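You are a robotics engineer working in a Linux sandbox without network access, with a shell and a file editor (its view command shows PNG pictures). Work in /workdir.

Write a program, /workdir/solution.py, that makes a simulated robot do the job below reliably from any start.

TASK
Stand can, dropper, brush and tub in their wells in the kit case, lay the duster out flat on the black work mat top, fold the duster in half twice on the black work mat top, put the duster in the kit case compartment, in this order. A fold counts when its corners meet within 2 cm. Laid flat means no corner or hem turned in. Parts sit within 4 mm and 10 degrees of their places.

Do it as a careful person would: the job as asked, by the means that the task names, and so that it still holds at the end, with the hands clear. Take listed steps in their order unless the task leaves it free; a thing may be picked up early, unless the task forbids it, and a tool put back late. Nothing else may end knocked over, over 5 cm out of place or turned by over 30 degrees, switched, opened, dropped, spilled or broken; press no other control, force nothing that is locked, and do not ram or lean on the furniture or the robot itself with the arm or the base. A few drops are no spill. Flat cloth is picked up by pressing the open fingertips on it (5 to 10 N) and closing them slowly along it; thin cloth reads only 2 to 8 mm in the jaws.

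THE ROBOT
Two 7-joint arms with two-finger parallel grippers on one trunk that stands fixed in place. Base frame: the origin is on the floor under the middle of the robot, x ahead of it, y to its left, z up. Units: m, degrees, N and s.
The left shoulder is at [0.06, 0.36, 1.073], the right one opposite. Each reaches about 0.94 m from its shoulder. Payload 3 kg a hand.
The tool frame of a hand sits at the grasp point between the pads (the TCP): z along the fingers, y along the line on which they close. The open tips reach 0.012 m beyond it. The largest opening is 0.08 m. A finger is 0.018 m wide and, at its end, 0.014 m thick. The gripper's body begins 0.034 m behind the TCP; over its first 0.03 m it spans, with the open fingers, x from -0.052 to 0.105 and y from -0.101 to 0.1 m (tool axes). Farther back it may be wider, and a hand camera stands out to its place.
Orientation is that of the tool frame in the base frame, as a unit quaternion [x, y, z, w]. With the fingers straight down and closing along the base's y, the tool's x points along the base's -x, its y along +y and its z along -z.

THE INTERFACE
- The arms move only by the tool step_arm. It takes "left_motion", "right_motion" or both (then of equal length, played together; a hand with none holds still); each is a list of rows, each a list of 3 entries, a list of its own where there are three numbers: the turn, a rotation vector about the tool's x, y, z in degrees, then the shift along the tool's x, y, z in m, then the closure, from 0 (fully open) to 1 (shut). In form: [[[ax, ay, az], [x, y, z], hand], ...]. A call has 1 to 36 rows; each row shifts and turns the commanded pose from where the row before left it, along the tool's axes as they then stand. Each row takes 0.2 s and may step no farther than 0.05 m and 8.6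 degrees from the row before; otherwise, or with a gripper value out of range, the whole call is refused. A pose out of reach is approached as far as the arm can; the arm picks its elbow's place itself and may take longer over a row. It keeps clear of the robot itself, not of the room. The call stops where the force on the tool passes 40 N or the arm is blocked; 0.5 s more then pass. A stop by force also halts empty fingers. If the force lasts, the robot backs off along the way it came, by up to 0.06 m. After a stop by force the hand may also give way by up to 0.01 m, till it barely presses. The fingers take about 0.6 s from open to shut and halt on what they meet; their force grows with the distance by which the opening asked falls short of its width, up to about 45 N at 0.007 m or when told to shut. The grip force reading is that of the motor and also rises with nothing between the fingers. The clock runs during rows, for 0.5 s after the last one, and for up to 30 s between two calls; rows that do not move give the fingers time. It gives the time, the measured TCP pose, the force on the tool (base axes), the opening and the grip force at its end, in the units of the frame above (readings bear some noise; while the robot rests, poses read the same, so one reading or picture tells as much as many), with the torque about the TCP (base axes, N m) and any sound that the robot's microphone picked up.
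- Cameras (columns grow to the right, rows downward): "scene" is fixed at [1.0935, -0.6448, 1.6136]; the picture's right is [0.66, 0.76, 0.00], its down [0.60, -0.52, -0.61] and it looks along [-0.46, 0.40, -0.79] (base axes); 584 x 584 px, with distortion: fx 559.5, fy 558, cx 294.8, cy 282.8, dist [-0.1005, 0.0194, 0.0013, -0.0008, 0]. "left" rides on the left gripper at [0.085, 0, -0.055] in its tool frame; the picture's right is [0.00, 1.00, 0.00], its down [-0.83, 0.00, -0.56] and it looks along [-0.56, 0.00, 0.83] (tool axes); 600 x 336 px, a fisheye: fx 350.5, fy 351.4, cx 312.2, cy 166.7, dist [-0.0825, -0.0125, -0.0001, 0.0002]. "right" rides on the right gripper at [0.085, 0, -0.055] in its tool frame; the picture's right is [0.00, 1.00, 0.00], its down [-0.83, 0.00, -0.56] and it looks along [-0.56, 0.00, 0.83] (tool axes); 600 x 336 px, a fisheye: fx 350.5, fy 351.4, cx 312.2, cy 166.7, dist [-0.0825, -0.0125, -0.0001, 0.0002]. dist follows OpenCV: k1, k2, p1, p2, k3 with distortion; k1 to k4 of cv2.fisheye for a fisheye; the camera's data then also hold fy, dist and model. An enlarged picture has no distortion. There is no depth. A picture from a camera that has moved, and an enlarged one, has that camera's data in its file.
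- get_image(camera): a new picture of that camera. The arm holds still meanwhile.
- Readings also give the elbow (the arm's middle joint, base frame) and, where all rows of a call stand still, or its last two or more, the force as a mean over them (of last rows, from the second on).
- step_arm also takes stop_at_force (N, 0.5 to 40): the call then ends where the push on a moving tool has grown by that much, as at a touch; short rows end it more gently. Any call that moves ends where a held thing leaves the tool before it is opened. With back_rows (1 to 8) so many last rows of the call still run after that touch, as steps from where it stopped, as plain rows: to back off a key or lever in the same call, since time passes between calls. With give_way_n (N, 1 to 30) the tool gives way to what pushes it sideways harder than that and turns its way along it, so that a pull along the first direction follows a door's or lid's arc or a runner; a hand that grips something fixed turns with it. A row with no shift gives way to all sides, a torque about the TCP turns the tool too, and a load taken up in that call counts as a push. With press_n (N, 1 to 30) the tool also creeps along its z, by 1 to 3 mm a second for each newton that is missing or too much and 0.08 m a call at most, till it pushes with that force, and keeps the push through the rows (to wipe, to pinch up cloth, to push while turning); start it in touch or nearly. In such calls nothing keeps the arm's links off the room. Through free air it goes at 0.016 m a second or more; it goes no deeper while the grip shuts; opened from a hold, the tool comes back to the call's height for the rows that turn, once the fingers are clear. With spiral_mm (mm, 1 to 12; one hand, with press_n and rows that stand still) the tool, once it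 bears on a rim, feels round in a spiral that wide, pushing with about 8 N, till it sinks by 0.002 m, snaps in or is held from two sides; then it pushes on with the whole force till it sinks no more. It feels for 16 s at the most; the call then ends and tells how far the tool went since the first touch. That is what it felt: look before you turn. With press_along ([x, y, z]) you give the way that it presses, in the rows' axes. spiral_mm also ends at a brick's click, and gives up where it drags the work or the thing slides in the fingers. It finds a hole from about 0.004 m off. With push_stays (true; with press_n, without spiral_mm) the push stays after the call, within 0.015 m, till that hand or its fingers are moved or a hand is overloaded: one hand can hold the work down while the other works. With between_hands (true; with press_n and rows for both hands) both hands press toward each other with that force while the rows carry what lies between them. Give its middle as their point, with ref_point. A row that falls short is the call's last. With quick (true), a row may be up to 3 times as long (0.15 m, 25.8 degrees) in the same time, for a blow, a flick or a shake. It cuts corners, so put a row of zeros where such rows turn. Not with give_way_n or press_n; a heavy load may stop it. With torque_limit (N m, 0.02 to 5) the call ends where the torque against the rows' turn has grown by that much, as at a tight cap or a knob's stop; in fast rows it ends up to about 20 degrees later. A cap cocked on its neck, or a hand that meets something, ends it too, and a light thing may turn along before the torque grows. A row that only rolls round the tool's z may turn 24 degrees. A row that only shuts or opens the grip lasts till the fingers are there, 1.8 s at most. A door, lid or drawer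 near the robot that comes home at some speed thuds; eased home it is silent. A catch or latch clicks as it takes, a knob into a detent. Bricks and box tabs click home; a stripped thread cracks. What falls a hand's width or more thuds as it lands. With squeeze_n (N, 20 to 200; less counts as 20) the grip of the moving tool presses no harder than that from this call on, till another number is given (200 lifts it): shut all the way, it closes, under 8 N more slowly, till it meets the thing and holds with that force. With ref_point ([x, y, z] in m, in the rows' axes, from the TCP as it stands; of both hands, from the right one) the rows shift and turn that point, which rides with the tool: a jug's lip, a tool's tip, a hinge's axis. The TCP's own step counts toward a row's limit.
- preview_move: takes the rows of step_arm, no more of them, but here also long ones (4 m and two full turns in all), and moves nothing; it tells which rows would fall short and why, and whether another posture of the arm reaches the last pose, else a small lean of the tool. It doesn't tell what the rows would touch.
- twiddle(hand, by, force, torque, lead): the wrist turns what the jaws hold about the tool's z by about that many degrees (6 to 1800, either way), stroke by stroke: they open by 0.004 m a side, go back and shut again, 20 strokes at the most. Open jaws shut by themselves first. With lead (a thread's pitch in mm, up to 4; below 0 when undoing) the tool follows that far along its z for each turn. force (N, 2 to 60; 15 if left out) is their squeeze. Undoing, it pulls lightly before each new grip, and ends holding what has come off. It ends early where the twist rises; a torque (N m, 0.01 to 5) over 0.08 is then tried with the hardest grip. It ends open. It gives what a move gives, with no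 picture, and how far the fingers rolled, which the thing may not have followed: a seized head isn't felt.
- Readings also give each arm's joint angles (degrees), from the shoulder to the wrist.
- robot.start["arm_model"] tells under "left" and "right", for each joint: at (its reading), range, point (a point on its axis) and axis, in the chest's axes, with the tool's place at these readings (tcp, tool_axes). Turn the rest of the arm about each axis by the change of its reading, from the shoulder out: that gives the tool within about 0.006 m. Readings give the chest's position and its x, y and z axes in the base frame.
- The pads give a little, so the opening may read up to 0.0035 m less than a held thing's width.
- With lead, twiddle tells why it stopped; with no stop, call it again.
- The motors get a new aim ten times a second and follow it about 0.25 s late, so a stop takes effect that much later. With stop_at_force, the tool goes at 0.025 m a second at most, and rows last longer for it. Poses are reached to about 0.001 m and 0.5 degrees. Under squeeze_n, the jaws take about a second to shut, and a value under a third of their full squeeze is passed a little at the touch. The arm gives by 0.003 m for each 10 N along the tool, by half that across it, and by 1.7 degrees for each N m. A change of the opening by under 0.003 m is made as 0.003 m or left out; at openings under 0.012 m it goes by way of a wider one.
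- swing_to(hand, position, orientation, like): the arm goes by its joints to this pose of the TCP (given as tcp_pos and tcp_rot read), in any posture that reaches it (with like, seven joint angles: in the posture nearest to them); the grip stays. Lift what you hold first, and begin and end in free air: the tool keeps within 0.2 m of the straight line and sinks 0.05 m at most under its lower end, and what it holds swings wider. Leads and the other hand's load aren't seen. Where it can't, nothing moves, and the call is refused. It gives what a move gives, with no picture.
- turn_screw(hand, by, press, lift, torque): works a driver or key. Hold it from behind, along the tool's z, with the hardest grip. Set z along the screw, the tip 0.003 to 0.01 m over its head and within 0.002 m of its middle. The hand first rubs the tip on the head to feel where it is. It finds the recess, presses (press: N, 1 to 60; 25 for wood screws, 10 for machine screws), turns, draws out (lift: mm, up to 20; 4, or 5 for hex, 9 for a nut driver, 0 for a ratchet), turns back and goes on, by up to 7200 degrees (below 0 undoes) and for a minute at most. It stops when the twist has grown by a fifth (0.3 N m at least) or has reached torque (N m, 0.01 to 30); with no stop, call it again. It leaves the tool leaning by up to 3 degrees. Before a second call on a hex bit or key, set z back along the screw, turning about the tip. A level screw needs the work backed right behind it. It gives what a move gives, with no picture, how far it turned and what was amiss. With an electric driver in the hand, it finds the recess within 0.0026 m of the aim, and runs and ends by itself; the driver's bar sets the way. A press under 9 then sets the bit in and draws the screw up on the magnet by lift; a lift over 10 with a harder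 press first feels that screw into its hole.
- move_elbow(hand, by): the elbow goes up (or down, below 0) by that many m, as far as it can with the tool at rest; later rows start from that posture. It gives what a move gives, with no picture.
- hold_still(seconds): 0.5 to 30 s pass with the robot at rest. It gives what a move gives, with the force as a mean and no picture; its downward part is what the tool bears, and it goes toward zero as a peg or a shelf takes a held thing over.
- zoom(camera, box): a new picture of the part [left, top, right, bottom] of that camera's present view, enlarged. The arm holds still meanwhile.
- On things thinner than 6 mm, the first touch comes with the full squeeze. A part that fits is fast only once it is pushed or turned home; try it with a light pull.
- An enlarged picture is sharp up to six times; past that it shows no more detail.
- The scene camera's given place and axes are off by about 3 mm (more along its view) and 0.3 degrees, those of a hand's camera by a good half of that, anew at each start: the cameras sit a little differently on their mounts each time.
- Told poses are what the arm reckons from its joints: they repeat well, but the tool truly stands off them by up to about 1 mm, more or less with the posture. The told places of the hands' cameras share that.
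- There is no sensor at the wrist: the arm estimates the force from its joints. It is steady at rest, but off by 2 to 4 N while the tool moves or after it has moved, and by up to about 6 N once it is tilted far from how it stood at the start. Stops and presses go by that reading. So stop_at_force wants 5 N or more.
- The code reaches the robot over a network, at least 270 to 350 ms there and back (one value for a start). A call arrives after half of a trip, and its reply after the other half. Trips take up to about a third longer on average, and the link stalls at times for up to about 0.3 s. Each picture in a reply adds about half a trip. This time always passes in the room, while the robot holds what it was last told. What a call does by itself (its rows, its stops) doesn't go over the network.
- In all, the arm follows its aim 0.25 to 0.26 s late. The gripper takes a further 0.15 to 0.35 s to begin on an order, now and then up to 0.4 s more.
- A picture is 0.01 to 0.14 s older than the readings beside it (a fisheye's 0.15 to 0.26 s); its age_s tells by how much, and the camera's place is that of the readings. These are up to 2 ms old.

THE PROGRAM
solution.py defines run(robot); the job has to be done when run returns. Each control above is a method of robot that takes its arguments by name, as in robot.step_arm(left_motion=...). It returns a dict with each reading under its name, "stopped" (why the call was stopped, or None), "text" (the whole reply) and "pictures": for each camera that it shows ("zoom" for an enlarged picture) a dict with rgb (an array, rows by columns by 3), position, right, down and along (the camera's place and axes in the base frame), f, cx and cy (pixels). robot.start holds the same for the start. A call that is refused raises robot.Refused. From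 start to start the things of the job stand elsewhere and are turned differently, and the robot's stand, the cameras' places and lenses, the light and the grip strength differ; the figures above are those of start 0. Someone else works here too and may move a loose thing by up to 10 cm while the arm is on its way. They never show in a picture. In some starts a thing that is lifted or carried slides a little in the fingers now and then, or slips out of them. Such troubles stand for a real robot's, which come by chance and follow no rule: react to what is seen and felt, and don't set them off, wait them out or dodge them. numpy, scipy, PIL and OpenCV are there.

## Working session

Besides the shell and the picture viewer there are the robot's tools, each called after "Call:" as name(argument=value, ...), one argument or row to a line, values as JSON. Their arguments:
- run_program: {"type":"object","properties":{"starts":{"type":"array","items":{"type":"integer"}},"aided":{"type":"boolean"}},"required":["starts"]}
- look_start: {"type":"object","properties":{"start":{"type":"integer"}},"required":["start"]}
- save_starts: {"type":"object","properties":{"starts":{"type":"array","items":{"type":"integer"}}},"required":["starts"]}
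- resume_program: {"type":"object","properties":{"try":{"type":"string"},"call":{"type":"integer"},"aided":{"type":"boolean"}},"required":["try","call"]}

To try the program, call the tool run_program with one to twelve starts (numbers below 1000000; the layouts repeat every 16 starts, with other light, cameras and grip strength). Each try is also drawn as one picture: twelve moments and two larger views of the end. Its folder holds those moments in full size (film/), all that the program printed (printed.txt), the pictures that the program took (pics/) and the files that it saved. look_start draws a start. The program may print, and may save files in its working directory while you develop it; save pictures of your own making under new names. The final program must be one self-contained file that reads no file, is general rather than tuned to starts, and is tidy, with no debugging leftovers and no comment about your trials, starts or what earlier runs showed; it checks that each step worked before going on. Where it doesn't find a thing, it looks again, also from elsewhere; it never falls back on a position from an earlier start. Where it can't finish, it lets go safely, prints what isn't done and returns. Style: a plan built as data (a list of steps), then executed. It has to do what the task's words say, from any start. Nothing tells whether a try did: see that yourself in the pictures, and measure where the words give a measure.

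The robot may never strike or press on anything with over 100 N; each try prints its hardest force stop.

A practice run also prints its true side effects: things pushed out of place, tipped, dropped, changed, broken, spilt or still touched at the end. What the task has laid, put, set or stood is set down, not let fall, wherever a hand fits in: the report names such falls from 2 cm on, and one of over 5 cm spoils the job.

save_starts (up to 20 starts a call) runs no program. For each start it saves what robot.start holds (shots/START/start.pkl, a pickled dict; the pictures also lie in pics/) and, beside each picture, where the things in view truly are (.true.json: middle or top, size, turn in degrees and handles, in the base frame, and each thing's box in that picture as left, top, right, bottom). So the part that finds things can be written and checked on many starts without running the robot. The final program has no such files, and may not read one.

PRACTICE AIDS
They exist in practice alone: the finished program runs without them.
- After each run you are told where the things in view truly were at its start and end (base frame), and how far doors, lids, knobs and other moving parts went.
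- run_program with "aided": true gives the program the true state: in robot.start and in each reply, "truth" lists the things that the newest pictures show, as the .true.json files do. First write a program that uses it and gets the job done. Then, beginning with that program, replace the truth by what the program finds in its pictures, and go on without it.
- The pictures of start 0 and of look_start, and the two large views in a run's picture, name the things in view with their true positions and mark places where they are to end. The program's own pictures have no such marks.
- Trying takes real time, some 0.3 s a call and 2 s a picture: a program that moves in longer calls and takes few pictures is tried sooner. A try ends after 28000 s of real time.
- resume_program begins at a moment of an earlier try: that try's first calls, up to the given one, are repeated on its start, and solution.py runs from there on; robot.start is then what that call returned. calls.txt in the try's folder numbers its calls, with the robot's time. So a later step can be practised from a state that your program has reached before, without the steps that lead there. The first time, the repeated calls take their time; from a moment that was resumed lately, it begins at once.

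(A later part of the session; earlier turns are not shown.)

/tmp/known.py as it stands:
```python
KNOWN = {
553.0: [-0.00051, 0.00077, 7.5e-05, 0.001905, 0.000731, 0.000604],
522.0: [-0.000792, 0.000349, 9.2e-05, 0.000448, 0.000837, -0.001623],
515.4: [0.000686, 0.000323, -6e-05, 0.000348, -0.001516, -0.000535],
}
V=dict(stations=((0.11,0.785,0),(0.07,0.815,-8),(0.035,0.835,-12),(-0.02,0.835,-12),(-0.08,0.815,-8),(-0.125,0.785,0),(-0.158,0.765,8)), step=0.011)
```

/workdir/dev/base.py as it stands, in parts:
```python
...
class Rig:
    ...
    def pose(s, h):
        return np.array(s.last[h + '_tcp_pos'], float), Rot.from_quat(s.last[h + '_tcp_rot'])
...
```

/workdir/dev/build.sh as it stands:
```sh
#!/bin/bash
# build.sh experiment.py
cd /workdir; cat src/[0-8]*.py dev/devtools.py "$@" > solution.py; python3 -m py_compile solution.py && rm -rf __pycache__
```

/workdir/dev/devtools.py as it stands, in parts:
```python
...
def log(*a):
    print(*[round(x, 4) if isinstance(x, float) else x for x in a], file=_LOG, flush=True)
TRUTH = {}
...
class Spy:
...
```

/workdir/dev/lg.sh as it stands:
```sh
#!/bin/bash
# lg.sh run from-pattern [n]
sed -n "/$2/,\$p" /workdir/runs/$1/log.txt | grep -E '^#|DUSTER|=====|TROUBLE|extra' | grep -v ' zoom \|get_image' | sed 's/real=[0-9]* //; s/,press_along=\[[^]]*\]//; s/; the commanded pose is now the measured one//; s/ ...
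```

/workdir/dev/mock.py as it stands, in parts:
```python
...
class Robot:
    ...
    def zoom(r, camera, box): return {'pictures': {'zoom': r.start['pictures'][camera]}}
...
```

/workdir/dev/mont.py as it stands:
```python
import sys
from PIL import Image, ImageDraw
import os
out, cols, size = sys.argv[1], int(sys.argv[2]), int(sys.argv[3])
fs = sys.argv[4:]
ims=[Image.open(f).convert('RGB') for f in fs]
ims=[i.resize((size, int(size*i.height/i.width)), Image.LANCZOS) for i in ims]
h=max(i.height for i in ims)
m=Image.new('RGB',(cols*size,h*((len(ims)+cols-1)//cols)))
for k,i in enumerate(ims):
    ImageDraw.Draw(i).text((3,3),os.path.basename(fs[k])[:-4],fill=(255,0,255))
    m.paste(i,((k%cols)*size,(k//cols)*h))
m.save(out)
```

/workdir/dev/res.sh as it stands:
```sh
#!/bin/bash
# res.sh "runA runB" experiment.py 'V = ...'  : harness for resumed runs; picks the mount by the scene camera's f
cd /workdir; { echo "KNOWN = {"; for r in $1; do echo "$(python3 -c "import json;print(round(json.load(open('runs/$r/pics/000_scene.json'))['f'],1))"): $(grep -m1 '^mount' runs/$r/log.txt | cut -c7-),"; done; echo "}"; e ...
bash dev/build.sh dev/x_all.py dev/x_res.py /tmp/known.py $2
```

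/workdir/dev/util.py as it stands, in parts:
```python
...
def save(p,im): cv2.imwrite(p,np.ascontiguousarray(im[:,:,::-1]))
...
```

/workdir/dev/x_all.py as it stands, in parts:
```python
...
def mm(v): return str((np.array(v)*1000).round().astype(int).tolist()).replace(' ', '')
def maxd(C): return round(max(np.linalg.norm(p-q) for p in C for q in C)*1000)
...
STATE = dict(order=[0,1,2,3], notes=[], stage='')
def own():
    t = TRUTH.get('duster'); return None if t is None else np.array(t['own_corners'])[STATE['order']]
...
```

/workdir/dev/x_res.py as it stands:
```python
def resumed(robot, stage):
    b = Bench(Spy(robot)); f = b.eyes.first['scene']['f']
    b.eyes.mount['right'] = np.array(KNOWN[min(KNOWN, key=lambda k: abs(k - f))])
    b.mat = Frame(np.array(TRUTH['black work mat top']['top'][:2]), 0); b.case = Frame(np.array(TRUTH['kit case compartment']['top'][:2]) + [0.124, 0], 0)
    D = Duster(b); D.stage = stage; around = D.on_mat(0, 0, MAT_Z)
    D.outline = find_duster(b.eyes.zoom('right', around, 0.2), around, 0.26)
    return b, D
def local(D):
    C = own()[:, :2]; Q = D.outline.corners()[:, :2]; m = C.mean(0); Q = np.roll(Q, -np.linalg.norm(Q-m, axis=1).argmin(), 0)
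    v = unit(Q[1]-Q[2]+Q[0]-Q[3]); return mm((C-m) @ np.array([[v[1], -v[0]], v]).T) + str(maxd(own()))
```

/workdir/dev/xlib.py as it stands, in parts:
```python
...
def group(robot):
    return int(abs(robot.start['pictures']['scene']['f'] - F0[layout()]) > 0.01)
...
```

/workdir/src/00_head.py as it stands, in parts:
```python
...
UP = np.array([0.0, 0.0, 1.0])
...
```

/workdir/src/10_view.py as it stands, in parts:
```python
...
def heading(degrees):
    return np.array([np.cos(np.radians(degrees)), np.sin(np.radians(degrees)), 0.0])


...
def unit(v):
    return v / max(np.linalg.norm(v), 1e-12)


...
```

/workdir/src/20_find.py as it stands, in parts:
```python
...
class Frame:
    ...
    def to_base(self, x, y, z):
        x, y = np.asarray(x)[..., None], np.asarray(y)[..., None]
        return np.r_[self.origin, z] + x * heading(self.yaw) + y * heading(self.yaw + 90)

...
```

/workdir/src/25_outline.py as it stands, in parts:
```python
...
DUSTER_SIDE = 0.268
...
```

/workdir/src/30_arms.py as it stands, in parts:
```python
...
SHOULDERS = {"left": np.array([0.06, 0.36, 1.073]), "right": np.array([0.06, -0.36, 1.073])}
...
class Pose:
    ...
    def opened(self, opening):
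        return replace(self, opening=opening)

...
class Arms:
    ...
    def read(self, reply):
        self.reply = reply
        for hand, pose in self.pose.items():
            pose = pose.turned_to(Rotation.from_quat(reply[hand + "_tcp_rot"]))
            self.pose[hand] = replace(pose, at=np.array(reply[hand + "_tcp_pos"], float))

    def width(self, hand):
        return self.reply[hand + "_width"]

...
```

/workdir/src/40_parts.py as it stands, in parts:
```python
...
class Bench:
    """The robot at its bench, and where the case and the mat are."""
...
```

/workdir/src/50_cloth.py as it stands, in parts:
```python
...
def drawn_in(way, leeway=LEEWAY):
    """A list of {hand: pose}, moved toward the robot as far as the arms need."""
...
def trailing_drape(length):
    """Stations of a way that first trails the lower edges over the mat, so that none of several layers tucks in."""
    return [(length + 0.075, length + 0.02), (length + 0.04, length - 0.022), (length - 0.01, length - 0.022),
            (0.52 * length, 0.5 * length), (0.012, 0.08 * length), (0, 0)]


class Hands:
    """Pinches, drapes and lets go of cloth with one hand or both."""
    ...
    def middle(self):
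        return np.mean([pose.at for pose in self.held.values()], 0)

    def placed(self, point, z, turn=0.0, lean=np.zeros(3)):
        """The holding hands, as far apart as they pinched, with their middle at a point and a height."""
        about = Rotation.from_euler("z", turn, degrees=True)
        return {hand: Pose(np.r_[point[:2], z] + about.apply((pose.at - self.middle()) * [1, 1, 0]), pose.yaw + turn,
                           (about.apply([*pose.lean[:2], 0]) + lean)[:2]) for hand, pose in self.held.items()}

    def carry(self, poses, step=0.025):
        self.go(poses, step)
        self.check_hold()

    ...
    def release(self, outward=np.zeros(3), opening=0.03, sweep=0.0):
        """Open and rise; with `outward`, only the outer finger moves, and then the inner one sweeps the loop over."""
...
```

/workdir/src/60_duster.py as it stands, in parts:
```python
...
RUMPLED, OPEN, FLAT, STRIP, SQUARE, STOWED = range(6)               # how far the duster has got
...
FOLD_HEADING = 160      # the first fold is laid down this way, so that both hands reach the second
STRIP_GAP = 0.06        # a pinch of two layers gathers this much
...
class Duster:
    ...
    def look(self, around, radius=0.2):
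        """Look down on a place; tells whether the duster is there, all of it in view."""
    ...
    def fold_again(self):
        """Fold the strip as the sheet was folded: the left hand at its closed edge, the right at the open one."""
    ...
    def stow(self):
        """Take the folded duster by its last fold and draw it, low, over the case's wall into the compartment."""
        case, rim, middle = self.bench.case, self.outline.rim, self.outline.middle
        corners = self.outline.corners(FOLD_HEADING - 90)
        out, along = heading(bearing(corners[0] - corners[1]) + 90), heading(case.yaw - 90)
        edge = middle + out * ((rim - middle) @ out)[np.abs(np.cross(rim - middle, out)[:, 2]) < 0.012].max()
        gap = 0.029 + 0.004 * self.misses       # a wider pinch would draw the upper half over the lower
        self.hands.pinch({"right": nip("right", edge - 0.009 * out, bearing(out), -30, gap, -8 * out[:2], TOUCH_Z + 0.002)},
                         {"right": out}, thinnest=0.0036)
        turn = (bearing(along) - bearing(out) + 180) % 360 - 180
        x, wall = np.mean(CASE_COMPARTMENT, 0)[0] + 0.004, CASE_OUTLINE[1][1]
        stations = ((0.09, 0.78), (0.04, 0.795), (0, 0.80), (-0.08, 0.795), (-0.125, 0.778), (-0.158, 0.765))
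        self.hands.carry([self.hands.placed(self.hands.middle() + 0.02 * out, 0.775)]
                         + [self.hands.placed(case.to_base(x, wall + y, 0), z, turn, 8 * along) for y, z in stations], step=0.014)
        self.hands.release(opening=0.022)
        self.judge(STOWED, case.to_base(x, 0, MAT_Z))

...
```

Call:
resume_program(
  try="041_start6",
  call=178,
  aided=true,
)

```text
start 6: the program ran to its end; ended at 441 s after 13 calls; force stops 0; side effects: none; picture: runs/048_start6/film.png
truly, at the start (base frame, m): spray can middle [0.936, -0.42, 0.794], turned 52.0 degrees; oil dropper middle [0.616, -0.37, 0.777], turned -17.0 degrees; dusting brush middle [0.557, -0.382, 0.785], turned -79.0 degrees; swab tub middle [0.767, -0.352, 0.779], turned 163.0 degrees; duster middle [0.676, 0.137, 0.756], its own corners [[0.582, 0.217, 0.746], [0.584, 0.033, 0.745], [0.793, 0.06, 0.745], [0.772, 0.24, 0.745]], 54% lying open; black work mat top top [0.73, -0.145, 0.742], turned -90.0 degrees; kit case compartment top [0.675, -0.517, 0.744], turned -90.0 degrees; rag dish middle [0.679, 0.137, 0.751], turned -83.0 degrees; new battery middle [0.62, 0.288, 0.771], turned -82.0 degrees; thick lens middle [0.718, 0.36, 0.85], turned -90.0 degrees; lantern head middle [0.718, 0.36, 0.825], turned -90.0 degrees; kit case middle [0.71, -0.517, 0.757], turned -90.0 degrees
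truly, at the end (base frame, m): spray can middle [0.799, -0.446, 0.798], turned 62.0 degrees; oil dropper middle [0.799, -0.492, 0.781], turned 96.0 degrees; dusting brush middle [0.798, -0.533, 0.789], turned -39.0 degrees; swab tub middle [0.799, -0.586, 0.783], turned -127.0 degrees; duster middle [0.677, -0.519, 0.748], its own corners [[0.746, -0.451, 0.745], [0.737, -0.456, 0.745], [0.734, -0.455, 0.746], [0.739, -0.45, 0.746]], 27% lying open; black work mat top top [0.73, -0.145, 0.742], turned -90.0 degrees; kit case compartment top [0.674, -0.518, 0.744], turned -90.0 degrees; new battery middle [0.62, 0.288, 0.771], turned -82.0 degrees; thick lens middle [0.718, 0.36, 0.85], turned -90.0 degrees; reflector cup middle [0.718, 0.36, 0.833], turned -90.0 degrees; lantern head middle [0.718, 0.36, 0.825], turned -90.0 degrees; rag dish middle [0.679, 0.137, 0.751], turned -83.0 degrees; lantern body middle [0.718, 0.36, 0.769], turned -90.0 degrees; scrap tray middle [0.862, 0.26, 0.755], turned -90.0 degrees; dead battery middle [0.85, 0.47, 0.771], turned -90.0 degrees
w 4.5 case [0,0]
[[7,2],[-2,-5],[-6,2],[1,2]]13 [[7,1],[-2,-3],[-5,-2],[0,3]]13 5 0.26
```

Call:
resume_program(
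  try="038_start2",
  call=151,
  aided=true,
)

```text
start 2: the program ran to its end; ended at 338 s after 12 calls; force stops 0; side effects: none; picture: runs/049_start2/film.png
truly, at the start (base frame, m): spray can middle [0.912, -0.381, 0.794], turned 56.0 degrees; oil dropper middle [0.584, -0.354, 0.777], turned -126.0 degrees; dusting brush middle [0.648, -0.38, 0.785], turned 71.0 degrees; swab tub middle [0.821, -0.34, 0.779], turned -124.0 degrees; duster middle [0.682, 0.126, 0.756], its own corners [[0.601, 0.22, 0.746], [0.575, 0.038, 0.745], [0.785, 0.032, 0.745], [0.793, 0.213, 0.745]], 53% lying open; black work mat top top [0.73, -0.145, 0.742], turned -90.0 degrees; kit case compartment top [0.675, -0.517, 0.744], turned -90.0 degrees; rag dish middle [0.685, 0.125, 0.751], turned -92.0 degrees; new battery middle [0.62, 0.288, 0.771], turned -82.0 degrees; thick lens middle [0.718, 0.36, 0.85], turned -90.0 degrees; reflector cup middle [0.718, 0.36, 0.833], turned -90.0 degrees; lantern head middle [0.718, 0.36, 0.825], turned -90.0 degrees; scrap tray middle [0.862, 0.26, 0.755], turned -90.0 degrees; lantern body middle [0.718, 0.36, 0.769], turned -90.0 degrees; kit case middle [0.71, -0.517, 0.757], turned -90.0 degrees
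truly, at the end (base frame, m): spray can middle [0.799, -0.445, 0.798], turned 56.0 degrees; oil dropper middle [0.8, -0.492, 0.781], turned -66.0 degrees; dusting brush middle [0.8, -0.532, 0.789], turned 101.0 degrees; swab tub middle [0.799, -0.587, 0.783], turned -94.0 degrees; duster middle [0.679, -0.519, 0.748], its own corners [[0.747, -0.455, 0.746], [0.742, -0.459, 0.745], [0.735, -0.455, 0.747], [0.742, -0.452, 0.747]], 27% lying open; black work mat top top [0.73, -0.145, 0.742], turned -90.0 degrees; kit case compartment top [0.675, -0.518, 0.744], turned -90.0 degrees; new battery middle [0.62, 0.288, 0.771], turned -82.0 degrees; thick lens middle [0.718, 0.36, 0.85], turned -90.0 degrees; reflector cup middle [0.718, 0.36, 0.833], turned -90.0 degrees; lantern head middle [0.718, 0.36, 0.825], turned -90.0 degrees; rag dish middle [0.685, 0.125, 0.751], turned -92.0 degrees; lantern body middle [0.718, 0.36, 0.769], turned -90.0 degrees; scrap tray middle [0.862, 0.26, 0.755], turned -90.0 degrees; dead battery middle [0.85, 0.47, 0.771], turned -90.0 degrees
w 5.2 case [0,0]
[[4,2],[2,-6],[-6,2],[0,2]]11 [[6,0],[0,-4],[-6,1],[1,3]]12 5 0.264
```

```bash
cd /workdir; python3 - <<'EOF'
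s=open('src/60_duster.py').read()
old=s[s.index("        stations = ((0.09, 0.78), (0.04"):s.index("        self.hands.release(opening=0.022)")]
new='''        stations = ((0.11, 0.785, 0), (0.07, 0.815, -8), (0.035, 0.835, -12), (-0.02, 0.835, -12), (-0.08, 0.815, -8),
                    (-0.125, 0.785, 0), (-0.158, 0.765, 8))
        self.hands.carry([self.hands.placed(self.hands.middle() + 0.02 * out, 0.775)]
                         + [self.hands.placed(case.to_base(x, wall + y, 0), z, turn, lean * along) for y, z, lean in stations],
                         step=0.011)
'''
s=s.replace(old,new).replace("draw it, low, over the case's wall into the compartment","draw it, its front well clear of the wall, into the compartment")
open('src/60_duster.py','w').write(s)
EOF
cat dev/t_f2.py; python3 dev/t_f2.py 041 | cut -c1-220; grep -n "===== fold the duster again" runs/041_start*/log.txt runs/038_start*/log.txt | awk -F'[/ ]' '{print $2, $NF}' | tr '\n' ';'
```

```text
import sys,json,glob,numpy as np
def mm(v): return str((np.array(v)*1000).round().astype(int).tolist()).replace(' ', '')
for d in sorted(sum([glob.glob(f'/workdir/runs/{r}_*') for r in sys.argv[1:]],[])):
    R=[json.loads(l[4:]) for l in open(d+'/log.txt') if l.startswith('REC')]
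    for a,b,c in zip(R,R[1:],R[2:]):
        if b['tag']=='lift' and 'again' in b['stage']:
            C0,C1,C2=(np.array(r['C'])[:,:2] for r in (a,b,c)); Q=np.array(a['Q'])[:,:2]; L,Rr=np.array(b['left'])[:2],np.array(b['right'])[:2]
            u=(Rr-L)/np.linalg.norm(Rr-L); v=(C0[0]+C0[3]-C0[1]-C0[2]); v/=np.linalg.norm(v)
            print(d[14:].replace('_start','/'),'before',mm((C0-Rr)@v),'left',mm((L-Rr)@v),'lift',mm((C1-Rr)@v),'w',mm(np.array(b['w'])*10),'after',round(max(np.linalg.norm(p-q) for p in C2 for q in C2)*1000))
041/11 before [134,-135,-134,136] left -3 lift [95,-93,-91,96] w [38,41] after 13
041/12 before [129,-141,-136,133] left -7 lift [95,-95,-93,96] w [36,39] after 38
041/15 before [133,-135,-134,134] left -1 lift [97,-94,-93,96] w [36,40] after 13
041/5 before [134,-135,-134,136] left -2 lift [94,-93,-93,96] w [36,54] after 12
041/6 before [133,-136,-133,136] left -4 lift [94,-95,-94,95] w [36,45] after 13
041/7 before [131,-138,-134,134] left -2 lift [94,-97,-94,97] w [36,40] after 25
041/9 before [140,-128,-127,134] left -1 lift [101,-91,-92,97] w [38,40] after 16
041_start11 179;041_start12 130;041_start14 134;041_start14 138;041_start15 146;041_start5 129;041_start6 166;041_start7 149;041_start9 130;041_start9 143;038_start0 131;038_start1 195;038_start1 199;038_start1 203;038_start1 207;038_start2 139;038_start3 133;
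```

```bash
cd /workdir; python3 - <<'EOF'
import glob,re,subprocess
fs=[]
for run in ('041_start7','041_start12','041_start5','041_start6','041_start9','041_start11'):
    L=open(f'/workdir/runs/{run}/log.txt').read().splitlines(); P=sorted(glob.glob(f'/workdir/runs/{run}/pics/*_zoom.png')); k=-1; got=[]
    for l in L:
        if re.match(r'#\d+ zoom',l): k+=1
        if 'JUDGE 3 3' in l: a=P[k]
        if 'JUDGE 4' in l and not got: got=[a,P[k]]
    fs.append(got)
from PIL import Image
m=Image.new('RGB',(1500,1000))
for i,(a,b) in enumerate(fs):
    im=Image.open(b); W=im.width
    import numpy as np
    A=np.array(im.convert('RGB')).astype(int); mk=(A[...,0]>A[...,2]+50)&(A[...,1]>A[...,2]+30); ys,xs=np.nonzero(mk); cx,cy=np.median(xs),np.median(ys); h=W*0.24
    m.paste(im.crop((cx-h,cy-h,cx+h,cy+h)).resize((500,500),Image.LANCZOS),((i%3)*500,(i//3)*500))
m.save('/tmp/m.png'); print(W)
EOF
```

```text
600
```

View /tmp/m.png

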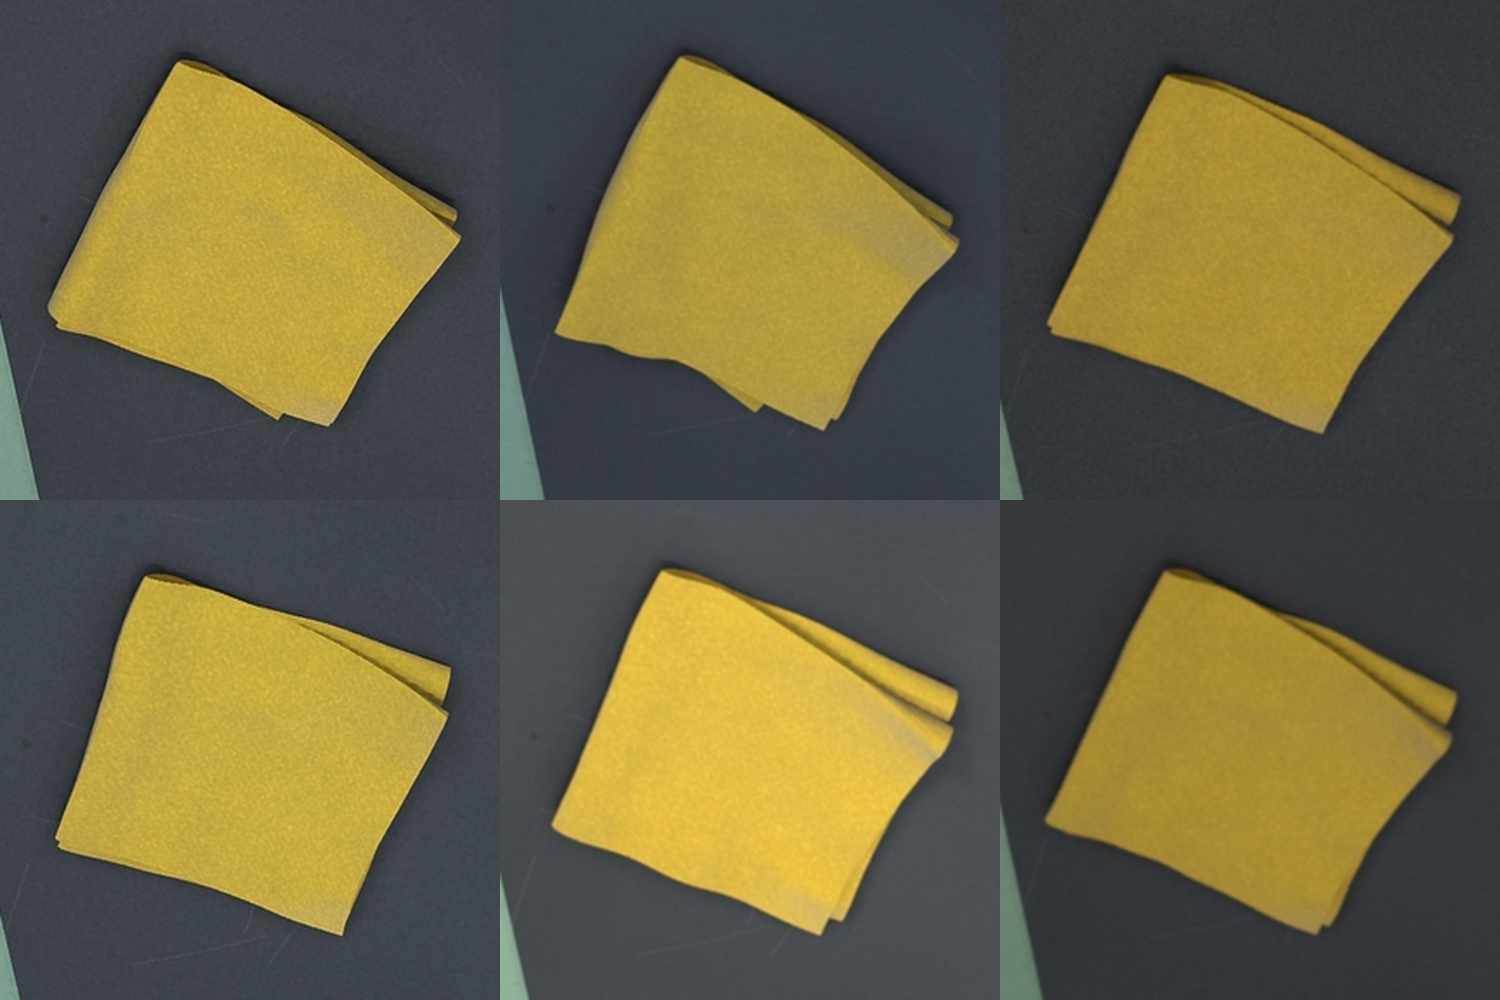

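```bash
cd /workdir; cat > dev/x_f4.py <<'EOF'
def run(robot):
    b, D = resumed(robot, STRIP); A = b.arms; H = D.hands
    C = np.array(TRUTH['duster']['own_corners']); 
    ax = heading(FOLD_HEADING - 90); s = np.argsort(-(C @ ax)); L, R = sorted(s[:2], key=lambda i: C[i, 2]), sorted(s[2:], key=lambda i: C[i, 2])
    STATE['order'] = [L[1], R[1], R[0], L[0]]       # top-left, top-right, bottom-right, bottom-left
    def drape(stations, end, toward, turn, trail=0.0, step=0.018):
        length = (DUSTER_SIDE - STRIP_GAP) / 2 + 0.005
        if 'st' in V: stations = V['st'](length)
        way = drawn_in([H.placed(end - toward * back, end[2] + up, turn, -V.get('trail', trail) * toward) for back, up in stations], H.leeway)
        F = np.array([toward, np.cross(toward, UP), UP]).T
        def show(k):
            p = A.pose['right'].at
            b.eyes.zoom('scene', np.r_[(p - 0.04 * toward)[:2], (p[2] + 0.742) / 2], 0.11); print(k, mm((own() - np.r_[p[:2], 0.742]) @ F))
        H.carry(way[:1])
        if V.get('pics'):
            show(0)
            for k, at in enumerate(way[1:]): H.carry([at], V.get('step', step)); show(k + 1)
        else: H.carry(way[1:], V.get('step', step))
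    H.drape = drape
    if 'posture' in V: V['posture'](b)
    D.fold_again(); print([round(A.width(h) * 1e3, 1) for h in SHOULDERS], local(D), D.stage)
EOF
sed -i 's/^def resumed/def resumed/' dev/x_res.py; bash dev/res.sh "041_start12 041_start7 041_start14" dev/x_f4.py "V=dict(pics=1)"
```

```text
(no output)
```

Call:
resume_program(
  try="041_start12",
  call=130,
  aided=true,
)

```text
start 12: the program ran to its end; ended at 340 s after 25 calls; force stops 0; side effects: none; picture: runs/050_start12/film.png
truly, at the start (base frame, m): spray can middle [0.794, -0.376, 0.794], turned -94.0 degrees; oil dropper middle [0.859, -0.375, 0.777], turned 65.0 degrees; dusting brush middle [0.942, -0.28, 0.785], turned 164.0 degrees; swab tub middle [0.664, -0.358, 0.779], turned -119.0 degrees; duster middle [0.677, 0.145, 0.756], its own corners [[0.593, 0.236, 0.746], [0.573, 0.054, 0.745], [0.783, 0.054, 0.745], [0.786, 0.235, 0.745]], 52% lying open; black work mat top top [0.73, -0.145, 0.742], turned -90.0 degrees; kit case compartment top [0.675, -0.517, 0.744], turned -90.0 degrees; rag dish middle [0.68, 0.144, 0.751], turned -90.0 degrees; new battery middle [0.62, 0.288, 0.771], turned -82.0 degrees; kit case middle [0.71, -0.517, 0.757], turned -90.0 degrees; thick lens middle [0.718, 0.36, 0.85], turned -90.0 degrees; reflector cup middle [0.718, 0.36, 0.833], turned -90.0 degrees; lantern head middle [0.718, 0.36, 0.825], turned -90.0 degrees; light puck middle [0.718, 0.36, 0.826], turned -90.0 degrees
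truly, at the end (base frame, m): spray can middle [0.8, -0.445, 0.798], turned -93.0 degrees; oil dropper middle [0.8, -0.492, 0.781], turned -145.0 degrees; dusting brush middle [0.8, -0.531, 0.789], turned -154.0 degrees; swab tub middle [0.799, -0.585, 0.783], turned -79.0 degrees; duster middle [0.691, -0.197, 0.747], its own corners [[0.785, -0.172, 0.743], [0.774, -0.176, 0.743], [0.767, -0.161, 0.745], [0.778, -0.168, 0.744]], 28% lying open; black work mat top top [0.73, -0.145, 0.742], turned -90.0 degrees; kit case compartment top [0.675, -0.517, 0.744], turned -90.0 degrees; new battery middle [0.62, 0.288, 0.771], turned -82.0 degrees; thick lens middle [0.718, 0.36, 0.85], turned -90.0 degrees; reflector cup middle [0.718, 0.36, 0.833], turned -90.0 degrees; lantern head middle [0.718, 0.36, 0.825], turned -90.0 degrees; light puck middle [0.718, 0.36, 0.826], turned -90.0 degrees; rag dish middle [0.68, 0.144, 0.751], turned -90.0 degrees; lantern body middle [0.718, 0.36, 0.769], turned -90.0 degrees; scrap tray middle [0.862, 0.26, 0.755], turned -90.0 degrees; dead battery middle [0.85, 0.47, 0.771], turned -90.0 degrees
0 [[-21,-5,30],[-1,-5,31],[-9,6,24],[-29,-10,33]]
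1 [[-35,-3,1],[-11,-6,1],[-14,6,1],[-40,-12,1]]
2 [[-51,-4,1],[-33,-6,1],[-44,7,1],[-51,-12,1]]
3 [[-82,-5,1],[-67,-6,1],[-78,7,2],[-82,-12,1]]
4 [[-112,-2,1],[-100,-3,1],[-109,10,3],[-111,-9,1]]
5 [[-113,-4,2],[-103,-4,1],[-113,9,3],[-113,-11,1]]
[39.6, 40.2] [[1,2],[1,-7],[-12,4],[9,1]]21 4
```

```bash
cd /workdir; r=$(ls -d runs/* | tail -1); python3 dev/mont.py /tmp/m.png 4 380 $(ls $r/pics/*_zoom.png | tail -8)
```

```text
(no output)
```

View /tmp/m.png

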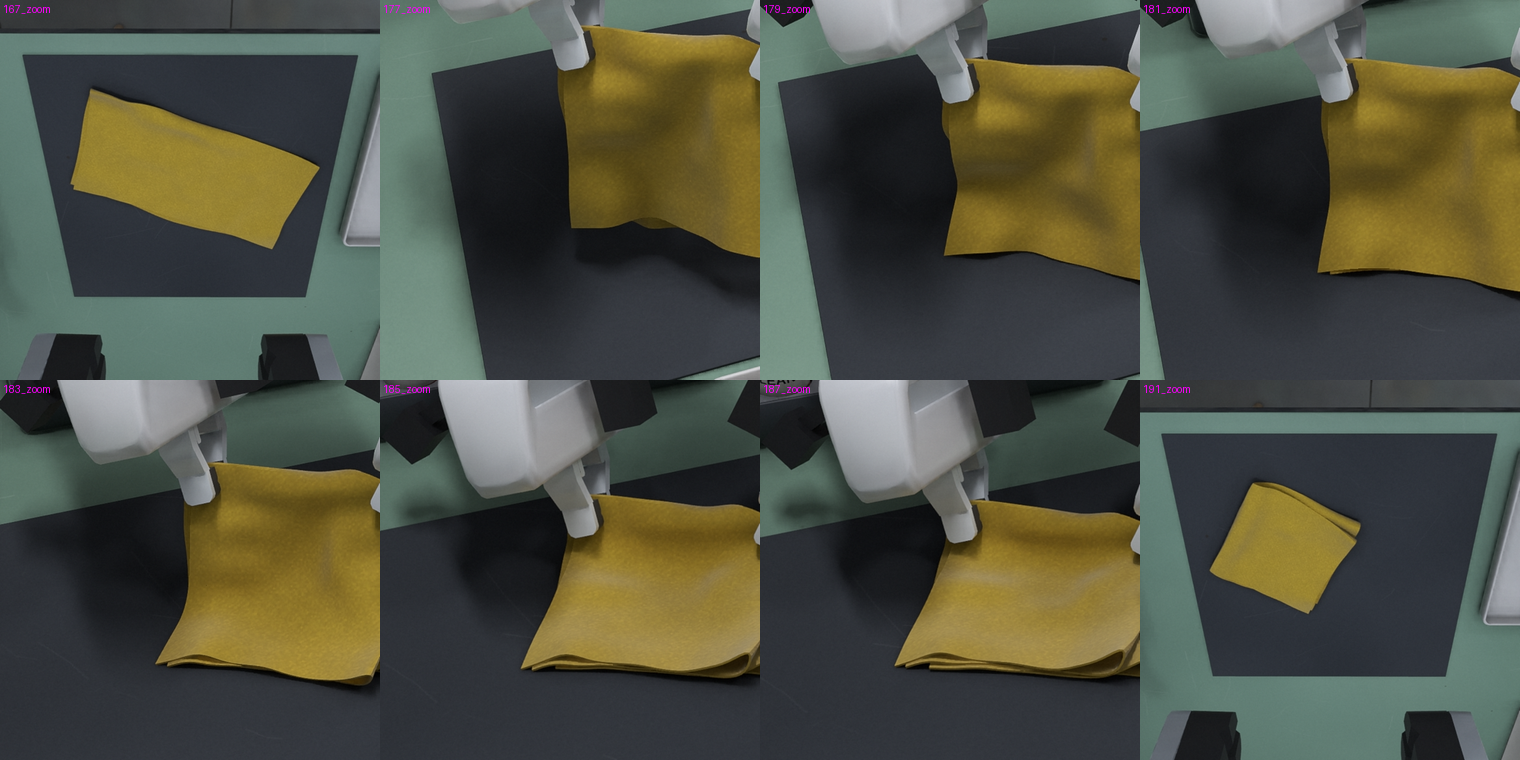

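```bash
cd /workdir; cat > dev/t_f3.py <<'EOF'
"""per run: strip offsets (top minus bottom layer: across, along) and the four corners after fold 2 (tailward, outward, z)"""
import sys,json,glob,numpy as np
def mm(v): return str((np.array(v)*1000).round().astype(int).tolist()).replace(' ', '')
for d in sorted(sum([glob.glob(f'/workdir/runs/{r}_*') for r in sys.argv[1:]],[])):
    R=[json.loads(l[4:]) for l in open(d+'/log.txt') if l.startswith('REC')]
    R=[r for r in R if r['tag']=='done']
    for a,c in zip(R,R[1:]):
        if c['aim']==4 and c['got']==4 and 'again' in c['stage']:
            C0,C2=(np.array(r['C']) for r in (a,c)); Q=np.array(c['Q']); m=C2.mean(0)
            v=C0[0]+C0[3]-C0[1]-C0[2]; v[2]=0; v/=np.linalg.norm(v); F0=np.array([v,np.cross(v,[0,0,1])]).T
            Q=np.roll(Q,-np.linalg.norm(Q-m,axis=1).argmin(),0); t=Q[0]-Q[3]+Q[1]-Q[2]; t/=np.linalg.norm(t); F=np.array([t,np.cross(t,[0,0,1])]).T
            print(d[14:].replace('_start','/'),'strip L',mm((C0[3]-C0[0])@F0),'R',mm((C0[2]-C0[1])@F0),'sq',mm((C2-m)@F),'z',mm(C2[:,2]-.742),round(max(np.linalg.norm(p-q) for p in C2 for q in C2)*1000))
EOF
python3 dev/t_f3.py 038 041; for s in 7 12; do bash dev/lg.sh 041_start$s '===== fold the duster again' 12 | cut -c1-190; done
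```

```text
038/0 strip L [1,6] R [0,2] sq [[5,-1],[2,-7],[-7,2],[0,6]] z [3,2,1,2] 14
038/2 strip L [1,6] R [2,3] sq [[2,0],[2,-6],[-6,2],[2,4]] z [2,3,1,2] 11
038/3 strip L [3,4] R [2,3] sq [[1,1],[2,-5],[-7,-1],[4,5]] z [3,3,1,4] 13
041/11 strip L [2,6] R [1,3] sq [[5,-3],[-1,-4],[-7,1],[2,6]] z [4,3,1,1] 13
041/12 strip L [4,5] R [5,6] sq [[14,-6],[-3,-4],[-22,8],[11,2]] z [1,1,1,1] 38
041/15 strip L [1,7] R [1,2] sq [[5,-3],[1,-5],[-7,2],[1,6]] z [4,3,1,2] 13
041/5 strip L [2,6] R [2,5] sq [[2,0],[1,-7],[-6,2],[3,5]] z [1,3,1,1] 13
041/6 strip L [3,7] R [3,1] sq [[2,1],[2,-6],[-5,-2],[2,7]] z [2,3,1,2] 13
041/7 strip L [3,2] R [4,5] sq [[7,-3],[3,-5],[-16,8],[6,0]] z [1,1,1,2] 25
041/9 strip L [-6,14] R [1,4] sq [[5,-5],[1,-7],[-7,3],[0,9]] z [3,2,1,1] 16
===== fold the duster again call 149
#150 t=314.8 l27,r27   | l [.6341,-.1172,.7828] F[-1.0,.0,.1] w.0592 g.0 | r [.7454,-.1516,.784] F[-.5,-.8,-.9] w.0592 g.0
#151 t=316.6 l4,r4,stop_at_force=7   | l [.635,-.1161,.7608] F[-2.0,-1.7,2.6] w.0592 g.1 | r [.7434,-.1524,.7606] F[-.8,.0,.4] w.0592 g.1
#152 t=326.3 l18,r18,press_n=7   | l [.6359,-.117,.7586] F[.8,-1.1,6.9] w.0038 g22.9 | r [.7457,-.1523,.759] F[-2.2,.6,7.0] w.004 g23.0
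#153 t=327.6 l2,r2   | l [.6349,-.1156,.7938] F[-.4,-.8,-.2] w.0036 g22.7 | r [.7441,-.1527,.7919] F[-.7,-.3,-.1] w.004 g22.3
#156 t=33.5 l5,r5   | l [.635,-.1169,.898] F[-.4,-2.4,.7] w.0036 g23.0 | r [.745,-.1528,.8982] F[-1.2,.5,-1.4] w.004 g22.4
#157 t=332.5 l5,r5   | l [.711,-.0456,.8947] F[-1.4,-1.1,1.2] w.0036 g22.7 | r [.8119,-.0995,.8947] F[.1,.6,-1.1] w.004 g22.9
#158 t=336.4 l15,r15   | l [.6182,-.205,.7635] F[.0,-1.9,2.7] w.0038 g23.1 | r [.7215,-.2584,.7646] F[-.9,.6,-1.1] w.004 g22.5
#159 t=339.7 l11,r11   | l [.6018,-.2351,.8643] F[-2.6,-1.8,.8] w.04 g.0 | r [.7039,-.2893,.8645] F[-.1,-.8,-1.5] w.0402 g.1
#160 t=345.8 l26,r26   | l [.5195,.2493,.9781] F[-.9,-2.4,-.3] w.04 g.1 | r [.5406,-.142,1.1276] F[.2,-1.1,-.9] w.0402 g.0
===== put the duster in the compartment call 161
#162 t=349.6 r11   | r [.6632,-.2504,.7819] F[-.7,-.7,.1] w.0282 g.0
===== fold the duster again call 130
#131 t=289.8 l27,r27   | l [.6428,-.1237,.7826] F[2.2,-.8,1.4] w.0594 g.0 | r [.7529,-.1565,.7824] F[-2.6,-.4,-2.2] w.0606 g.0
#132 t=291.5 l4,r4,stop_at_force=7   | l [.6447,-.123,.7616] F[1.2,.2,.9] w.0594 g.1 | r [.7532,-.1564,.7606] F[-3.4,-1.8,-.5] w.0606 g.2
#133 t=305.1 l18,r18,press_n=7   | l [.6456,-.1236,.7577] F[2.0,1.1,7.3] w.0036 g23.9 | r [.7546,-.1559,.7589] F[-4.5,.7,6.5] w.0039 g32.7
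#134 t=306.4 l2,r2   | l [.6443,-.123,.793] F[2.4,-.4,-.5] w.0036 g24.0 | r [.7538,-.1563,.7938] F[-4.5,-.5,-2.3] w.0039 g31.6
#137 t=309.6 l5,r5   | l [.6459,-.1234,.8977] F[4.6,-1.1,1.2] w.0036 g23.9 | r [.7546,-.1558,.8975] F[-4.3,-.7,-.9] w.0039 g32.1
#138 t=311.5 l4,r4   | l [.7155,-.0506,.8949] F[2.7,-.5,1.1] w.0036 g23.4 | r [.816,-.102,.8942] F[-3.3,.5,.6] w.0039 g32.1
#139 t=315.3 l15,r15   | l [.6216,-.2107,.7654] F[4.5,-.3,3.1] w.0036 g24.1 | r [.723,-.2621,.764] F[-4.6,1.6,-.6] w.0039 g32.4
#140 t=318.5 l11,r11   | l [.6043,-.2404,.8652] F[.2,-.4,1.7] w.0396 g.1 | r [.706,-.2918,.865] F[-2.0,-.2,-.4] w.0396 g.2
#141 t=325.4 l26,r26   | l [.522,.2486,.9807] F[.7,-1.1,1.7] w.0396 g.1 | r [.5446,-.147,1.1283] F[-1.6,-1.3,-2.0] w.0396 g.0
===== put the duster in the compartment call 142
#143 t=329.0 r11   | r [.6707,-.2524,.7819] F[-1.2,-.3,-2.0] w.0285 g.1
```

```bash
cd /workdir; cat > dev/x_f5.py <<'EOF'
WAYS = dict(
 A=lambda L: trailing_drape(L),
 B=lambda L: [(L+.09, L+.008), (L+.05, L-.014), (L+.015, L-.024), (L-.015, L-.032), (.52*L, .45*L), (.012, .08*L), (0, 0)],
 C=lambda L: [(L+.075, L+.012), (L+.04, L-.022), (L+.01, L-.045), (.75*L, .35*L), (.045, .1*L), (0, 0)],
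 D=lambda L: [(L+.075, L+.012), (L+.045, L-.025), (L-.01, L-.04), (.55*L, .5*L), (.02, .25*L), (0, 0)],
 E=lambda L: [(L+.075, L+.012), (L+.035, L-.035), (.7*L, L-.035), (.3*L, .5*L), (0.005, .15*L), (0, 0)],
)
def run(robot):
    b, D = resumed(robot, STRIP); A = b.arms; H = D.hands
    STATE['order'] = V['order']
    def drape(stations, end, toward, turn, trail=0.0, step=0.018):
        L = (DUSTER_SIDE - STRIP_GAP) / 2 + 0.005
        F = np.array([-toward, np.cross(-toward, UP)]).T
        for k, (name, trail, step) in enumerate(V['list']):
            way = drawn_in([H.placed(end - toward * back, end[2] + up, turn, -trail * toward) for back, up in WAYS[name](L)], H.leeway)
            if k: H.carry([H.placed(end - toward * 0.04, end[2] + 0.6 * L, turn), H.placed(end - toward * 0.1, end[2] + L + 0.03, turn)])
            H.carry(way[:1]); H.carry(way[1:], step)
            b.eyes.zoom('scene', np.r_[(end - 0.06 * toward)[:2], 0.75], 0.11); C = own(); print(name, trail, step, mm((C - C.mean(0)) @ F), maxd(C))
    H.drape = drape
    D.fold_again(); print(local(D), D.stage)
EOF
cat > dev/order.py <<'EOF'
import sys,re,numpy as np,json
def order(run):
    o=None
    for l in open(f'/workdir/runs/{run}/log.txt'):
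        if 'JUDGE 2' in l:
            C=np.array(eval(re.search(r"'own_corners': (\[\[.*?\]\])",l).group(1))); o=[int(np.argmax(C[:, :2] @ d)) for d in ((-1,1), (-1,-1), (1,-1), (1,1))]
        if '===== fold the duster again' in l: return o
print(order(sys.argv[1]))
EOF
bash dev/res.sh "041_start12 041_start7 041_start14" dev/x_f5.py "V=dict(order=$(python3 dev/order.py 041_start12), list=[(n,t,s) for n,t,s in (('A',20,.018),('A',20,.018),('B',20,.018),('C',20,.018),('D',20,.018),('E',20,.018),('A',35,.018),('A',5,.018),('A',20,.035),('A',20,.009),('A',20,.018))])"
```

```text
(no output)
```

Call:
resume_program(
  try="041_start12",
  call=130,
  aided=true,
)

```text
start 12: the program crashed; ended at 383 s after 38 calls; force stops 1, the hardest at 40 N; side effects: ck duster is still touched; picture: runs/051_start12/film.png
truly, at the start (base frame, m): spray can middle [0.794, -0.376, 0.794], turned -94.0 degrees; oil dropper middle [0.859, -0.375, 0.777], turned 65.0 degrees; dusting brush middle [0.942, -0.28, 0.785], turned 164.0 degrees; swab tub middle [0.664, -0.358, 0.779], turned -119.0 degrees; duster middle [0.677, 0.145, 0.756], its own corners [[0.593, 0.236, 0.746], [0.573, 0.054, 0.745], [0.783, 0.054, 0.745], [0.786, 0.235, 0.745]], 52% lying open; black work mat top top [0.73, -0.145, 0.742], turned -90.0 degrees; kit case compartment top [0.675, -0.517, 0.744], turned -90.0 degrees; rag dish middle [0.68, 0.144, 0.751], turned -90.0 degrees; new battery middle [0.62, 0.288, 0.771], turned -82.0 degrees; kit case middle [0.71, -0.517, 0.757], turned -90.0 degrees; thick lens middle [0.718, 0.36, 0.85], turned -90.0 degrees; reflector cup middle [0.718, 0.36, 0.833], turned -90.0 degrees; lantern head middle [0.718, 0.36, 0.825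], turned -90.0 degrees; light puck middle [0.718, 0.36, 0.826], turned -90.0 degrees
truly, at the end (base frame, m): spray can middle [0.8, -0.445, 0.798], turned -93.0 degrees; dusting brush middle [0.8, -0.531, 0.789], turned -154.0 degrees; swab tub middle [0.799, -0.585, 0.783], turned -79.0 degrees; duster middle [0.701, -0.185, 0.75], its own corners [[0.79, -0.163, 0.745], [0.786, -0.169, 0.743], [0.787, -0.152, 0.746], [0.781, -0.16, 0.747]], 25% lying open; black work mat top top [0.73, -0.145, 0.742], turned -90.0 degrees; kit case compartment top [0.675, -0.517, 0.744], turned -90.0 degrees; kit case middle [0.71, -0.517, 0.757], turned -90.0 degrees; rag dish middle [0.68, 0.144, 0.751], turned -90.0 degrees
A 20 0.018 [[0,1],[6,-12],[-8,4],[2,7]] 21
A 20 0.018 [[1,1],[5,-11],[-9,5],[3,6]] 21
B 20 0.018 [[-1,-4],[9,-8],[-10,8],[2,4]] 24
C 20 0.018 [[-2,-4],[8,-7],[-9,7],[3,4]] 22
D 20 0.018 [[-2,-4],[8,-5],[-8,5],[2,4]] 19
E 20 0.018 [[-1,-3],[8,-6],[-11,5],[4,3]] 22
Traceback (most recent call last):
  File "solution.py", line 1715, in run
    D.fold_again(); print(local(D), D.stage)
    ~~~~~~~~~~~~^^
  File "solution.py", line 1470, in fold_again
    self.hands.drape(trailing_drape(length), self.on_mat(-0.06, -0.09, 0.765), toward, turn, trail=20)
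    ~~~~~~~~~~~~~~~~^^^^^^^^^^^^^^^^^^^^^^^^^^^^^^^^^^^^^^^^^^^^^^^^^^^^^^^^^^^^^^^^^^^^^^^^^^^^^^^^^^
  File "solution.py", line 1712, in drape
    H.carry(way[:1]); H.carry(way[1:], step)
                      ~~~~~~~^^^^^^^^^^^^^^^
  File "solution.py", line 1250, in carry
    self.go(poses, step)
    ~~~~~~~^^^^^^^^^^^^^
  File "solution.py", line 1174, in go
    self.arms.move({hand: [in_reach(hand, at[hand], self.leeway) for at in poses] for hand in poses[0]}, step)
    ~~~~~~~~~~~~~~^^^^^^^^^^^^^^^^^^^^^^^^^^^^^^^^^^^^^^^^^^^^^^^^^^^^^^^^^^^^^^^^^^^^^^^^^^^^^^^^^^^^^^^^^^^^
  File "solution.py", line 622, in move
    raise Trouble(stopped)
<run_path>.Trouble: stopped in row 15 (left hand): the force on the tool passed its limit at 40 N (the readings are from after the stop); the commanded pose is now the measured one
```

```bash
cd /workdir; cat > dev/x_f6.py <<'EOF'
def run(robot):
    b = Bench(Spy(robot)); A = b.arms; H = Hands(A); f = round(b.eyes.first['scene']['f'], 1)
    for h in SHOULDERS: A.pose[h] = A.pose[h].opened(0)
    H.held = dict(A.pose); STATE['order'] = V['order'][list(KNOWN).index(min(KNOWN, key=lambda k: abs(k - f)))]
    p = A.pose['right'].at.copy(); across = unit((A.pose['left'].at - p) * [1, 1, 0]); toward = np.cross(UP, across)
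    F = np.array([-toward, -across, UP]).T
    def show(tag):
        b.eyes.zoom('scene', np.r_[(p - 0.05 * toward)[:2], 0.755], 0.1); b.eyes.look('right'); print(tag, mm((own() - np.r_[p[:2], 0.742]) @ F), maxd(own()))
    show('held')
    V['release'](H, toward); show('free')
EOF
bash dev/res.sh "041_start12 041_start7" dev/x_f6.py "V=dict(order=[$(python3 dev/order.py 041_start12), $(python3 dev/order.py 041_start7)], release=lambda H, t: H.release(t, 0.04, 0.015))"
```

```text
(no output)
```

Call:
resume_program(
  try="041_start12",
  call=139,
  aided=true,
)

```text
start 12: the program ran to its end; ended at 322 s after 8 calls; force stops 0; side effects: none; picture: runs/052_start12/film.png
truly, at the start (base frame, m): spray can middle [0.794, -0.376, 0.794], turned -94.0 degrees; oil dropper middle [0.859, -0.375, 0.777], turned 65.0 degrees; dusting brush middle [0.942, -0.28, 0.785], turned 164.0 degrees; swab tub middle [0.664, -0.358, 0.779], turned -119.0 degrees; duster middle [0.677, 0.145, 0.756], its own corners [[0.593, 0.236, 0.746], [0.573, 0.054, 0.745], [0.783, 0.054, 0.745], [0.786, 0.235, 0.745]], 52% lying open; black work mat top top [0.73, -0.145, 0.742], turned -90.0 degrees; kit case compartment top [0.675, -0.517, 0.744], turned -90.0 degrees; rag dish middle [0.68, 0.144, 0.751], turned -90.0 degrees; new battery middle [0.62, 0.288, 0.771], turned -82.0 degrees; kit case middle [0.71, -0.517, 0.757], turned -90.0 degrees; thick lens middle [0.718, 0.36, 0.85], turned -90.0 degrees; reflector cup middle [0.718, 0.36, 0.833], turned -90.0 degrees; lantern head middle [0.718, 0.36, 0.825], turned -90.0 degrees; light puck middle [0.718, 0.36, 0.826], turned -90.0 degrees
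truly, at the end (base frame, m): spray can middle [0.8, -0.445, 0.798], turned -93.0 degrees; dusting brush middle [0.8, -0.531, 0.789], turned -154.0 degrees; swab tub middle [0.799, -0.585, 0.783], turned -79.0 degrees; duster middle [0.695, -0.203, 0.748], its own corners [[0.788, -0.175, 0.743], [0.778, -0.208, 0.743], [0.777, -0.186, 0.743], [0.782, -0.169, 0.743]], 27% lying open; black work mat top top [0.73, -0.145, 0.742], turned -90.0 degrees; kit case middle [0.71, -0.517, 0.757], turned -90.0 degrees; rag dish middle [0.68, 0.144, 0.751], turned -90.0 degrees
held [[112,11,1],[95,14,1],[75,25,1],[114,14,2]] 40
free [[110,11,1],[92,14,1],[73,25,1],[107,19,1]] 39
```

Call:
resume_program(
  try="041_start7",
  call=158,
  aided=true,
)

```text
start 7: the program ran to its end; ended at 344 s after 8 calls; force stops 0; side effects: none; picture: runs/053_start7/film.png
truly, at the start (base frame, m): spray can middle [0.898, -0.437, 0.794], turned -59.0 degrees; oil dropper middle [0.555, -0.325, 0.777], turned 127.0 degrees; dusting brush middle [0.614, -0.372, 0.785], turned -38.0 degrees; swab tub middle [0.821, -0.338, 0.779], turned 123.0 degrees; duster middle [0.67, 0.126, 0.756], its own corners [[0.59, 0.221, 0.746], [0.562, 0.039, 0.745], [0.772, 0.032, 0.745], [0.782, 0.213, 0.745]], 54% lying open; black work mat top top [0.73, -0.145, 0.742], turned -90.0 degrees; kit case compartment top [0.675, -0.517, 0.744], turned -90.0 degrees; rag dish middle [0.672, 0.126, 0.751], turned -92.0 degrees; thick lens middle [0.718, 0.36, 0.85], turned -90.0 degrees; reflector cup middle [0.718, 0.36, 0.833], turned -90.0 degrees; lantern head middle [0.718, 0.36, 0.825], turned -90.0 degrees; new battery middle [0.62, 0.288, 0.771], turned -82.0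 degrees; lantern body middle [0.718, 0.36, 0.769], turned -90.0 degrees; scrap tray middle [0.862, 0.26, 0.755], turned -90.0 degrees; kit case middle [0.71, -0.517, 0.757], turned -90.0 degrees
truly, at the end (base frame, m): spray can middle [0.799, -0.445, 0.798], turned -65.0 degrees; oil dropper middle [0.8, -0.491, 0.781], turned -172.0 degrees; dusting brush middle [0.8, -0.531, 0.789], turned -8.0 degrees; swab tub middle [0.8, -0.584, 0.783], turned 152.0 degrees; duster middle [0.692, -0.199, 0.747], its own corners [[0.78, -0.169, 0.744], [0.777, -0.193, 0.743], [0.774, -0.169, 0.743], [0.778, -0.167, 0.743]], 27% lying open; black work mat top top [0.73, -0.145, 0.742], turned -90.0 degrees; kit case compartment top [0.675, -0.517, 0.744], turned -90.0 degrees; kit case middle [0.71, -0.517, 0.757], turned -90.0 degrees; rag dish middle [0.672, 0.126, 0.751], turned -92.0 degrees
held [[111,11,1],[107,7,1],[87,21,1],[110,14,2]] 26
free [[107,8,1],[104,6,1],[84,19,1],[106,11,2]] 26
```

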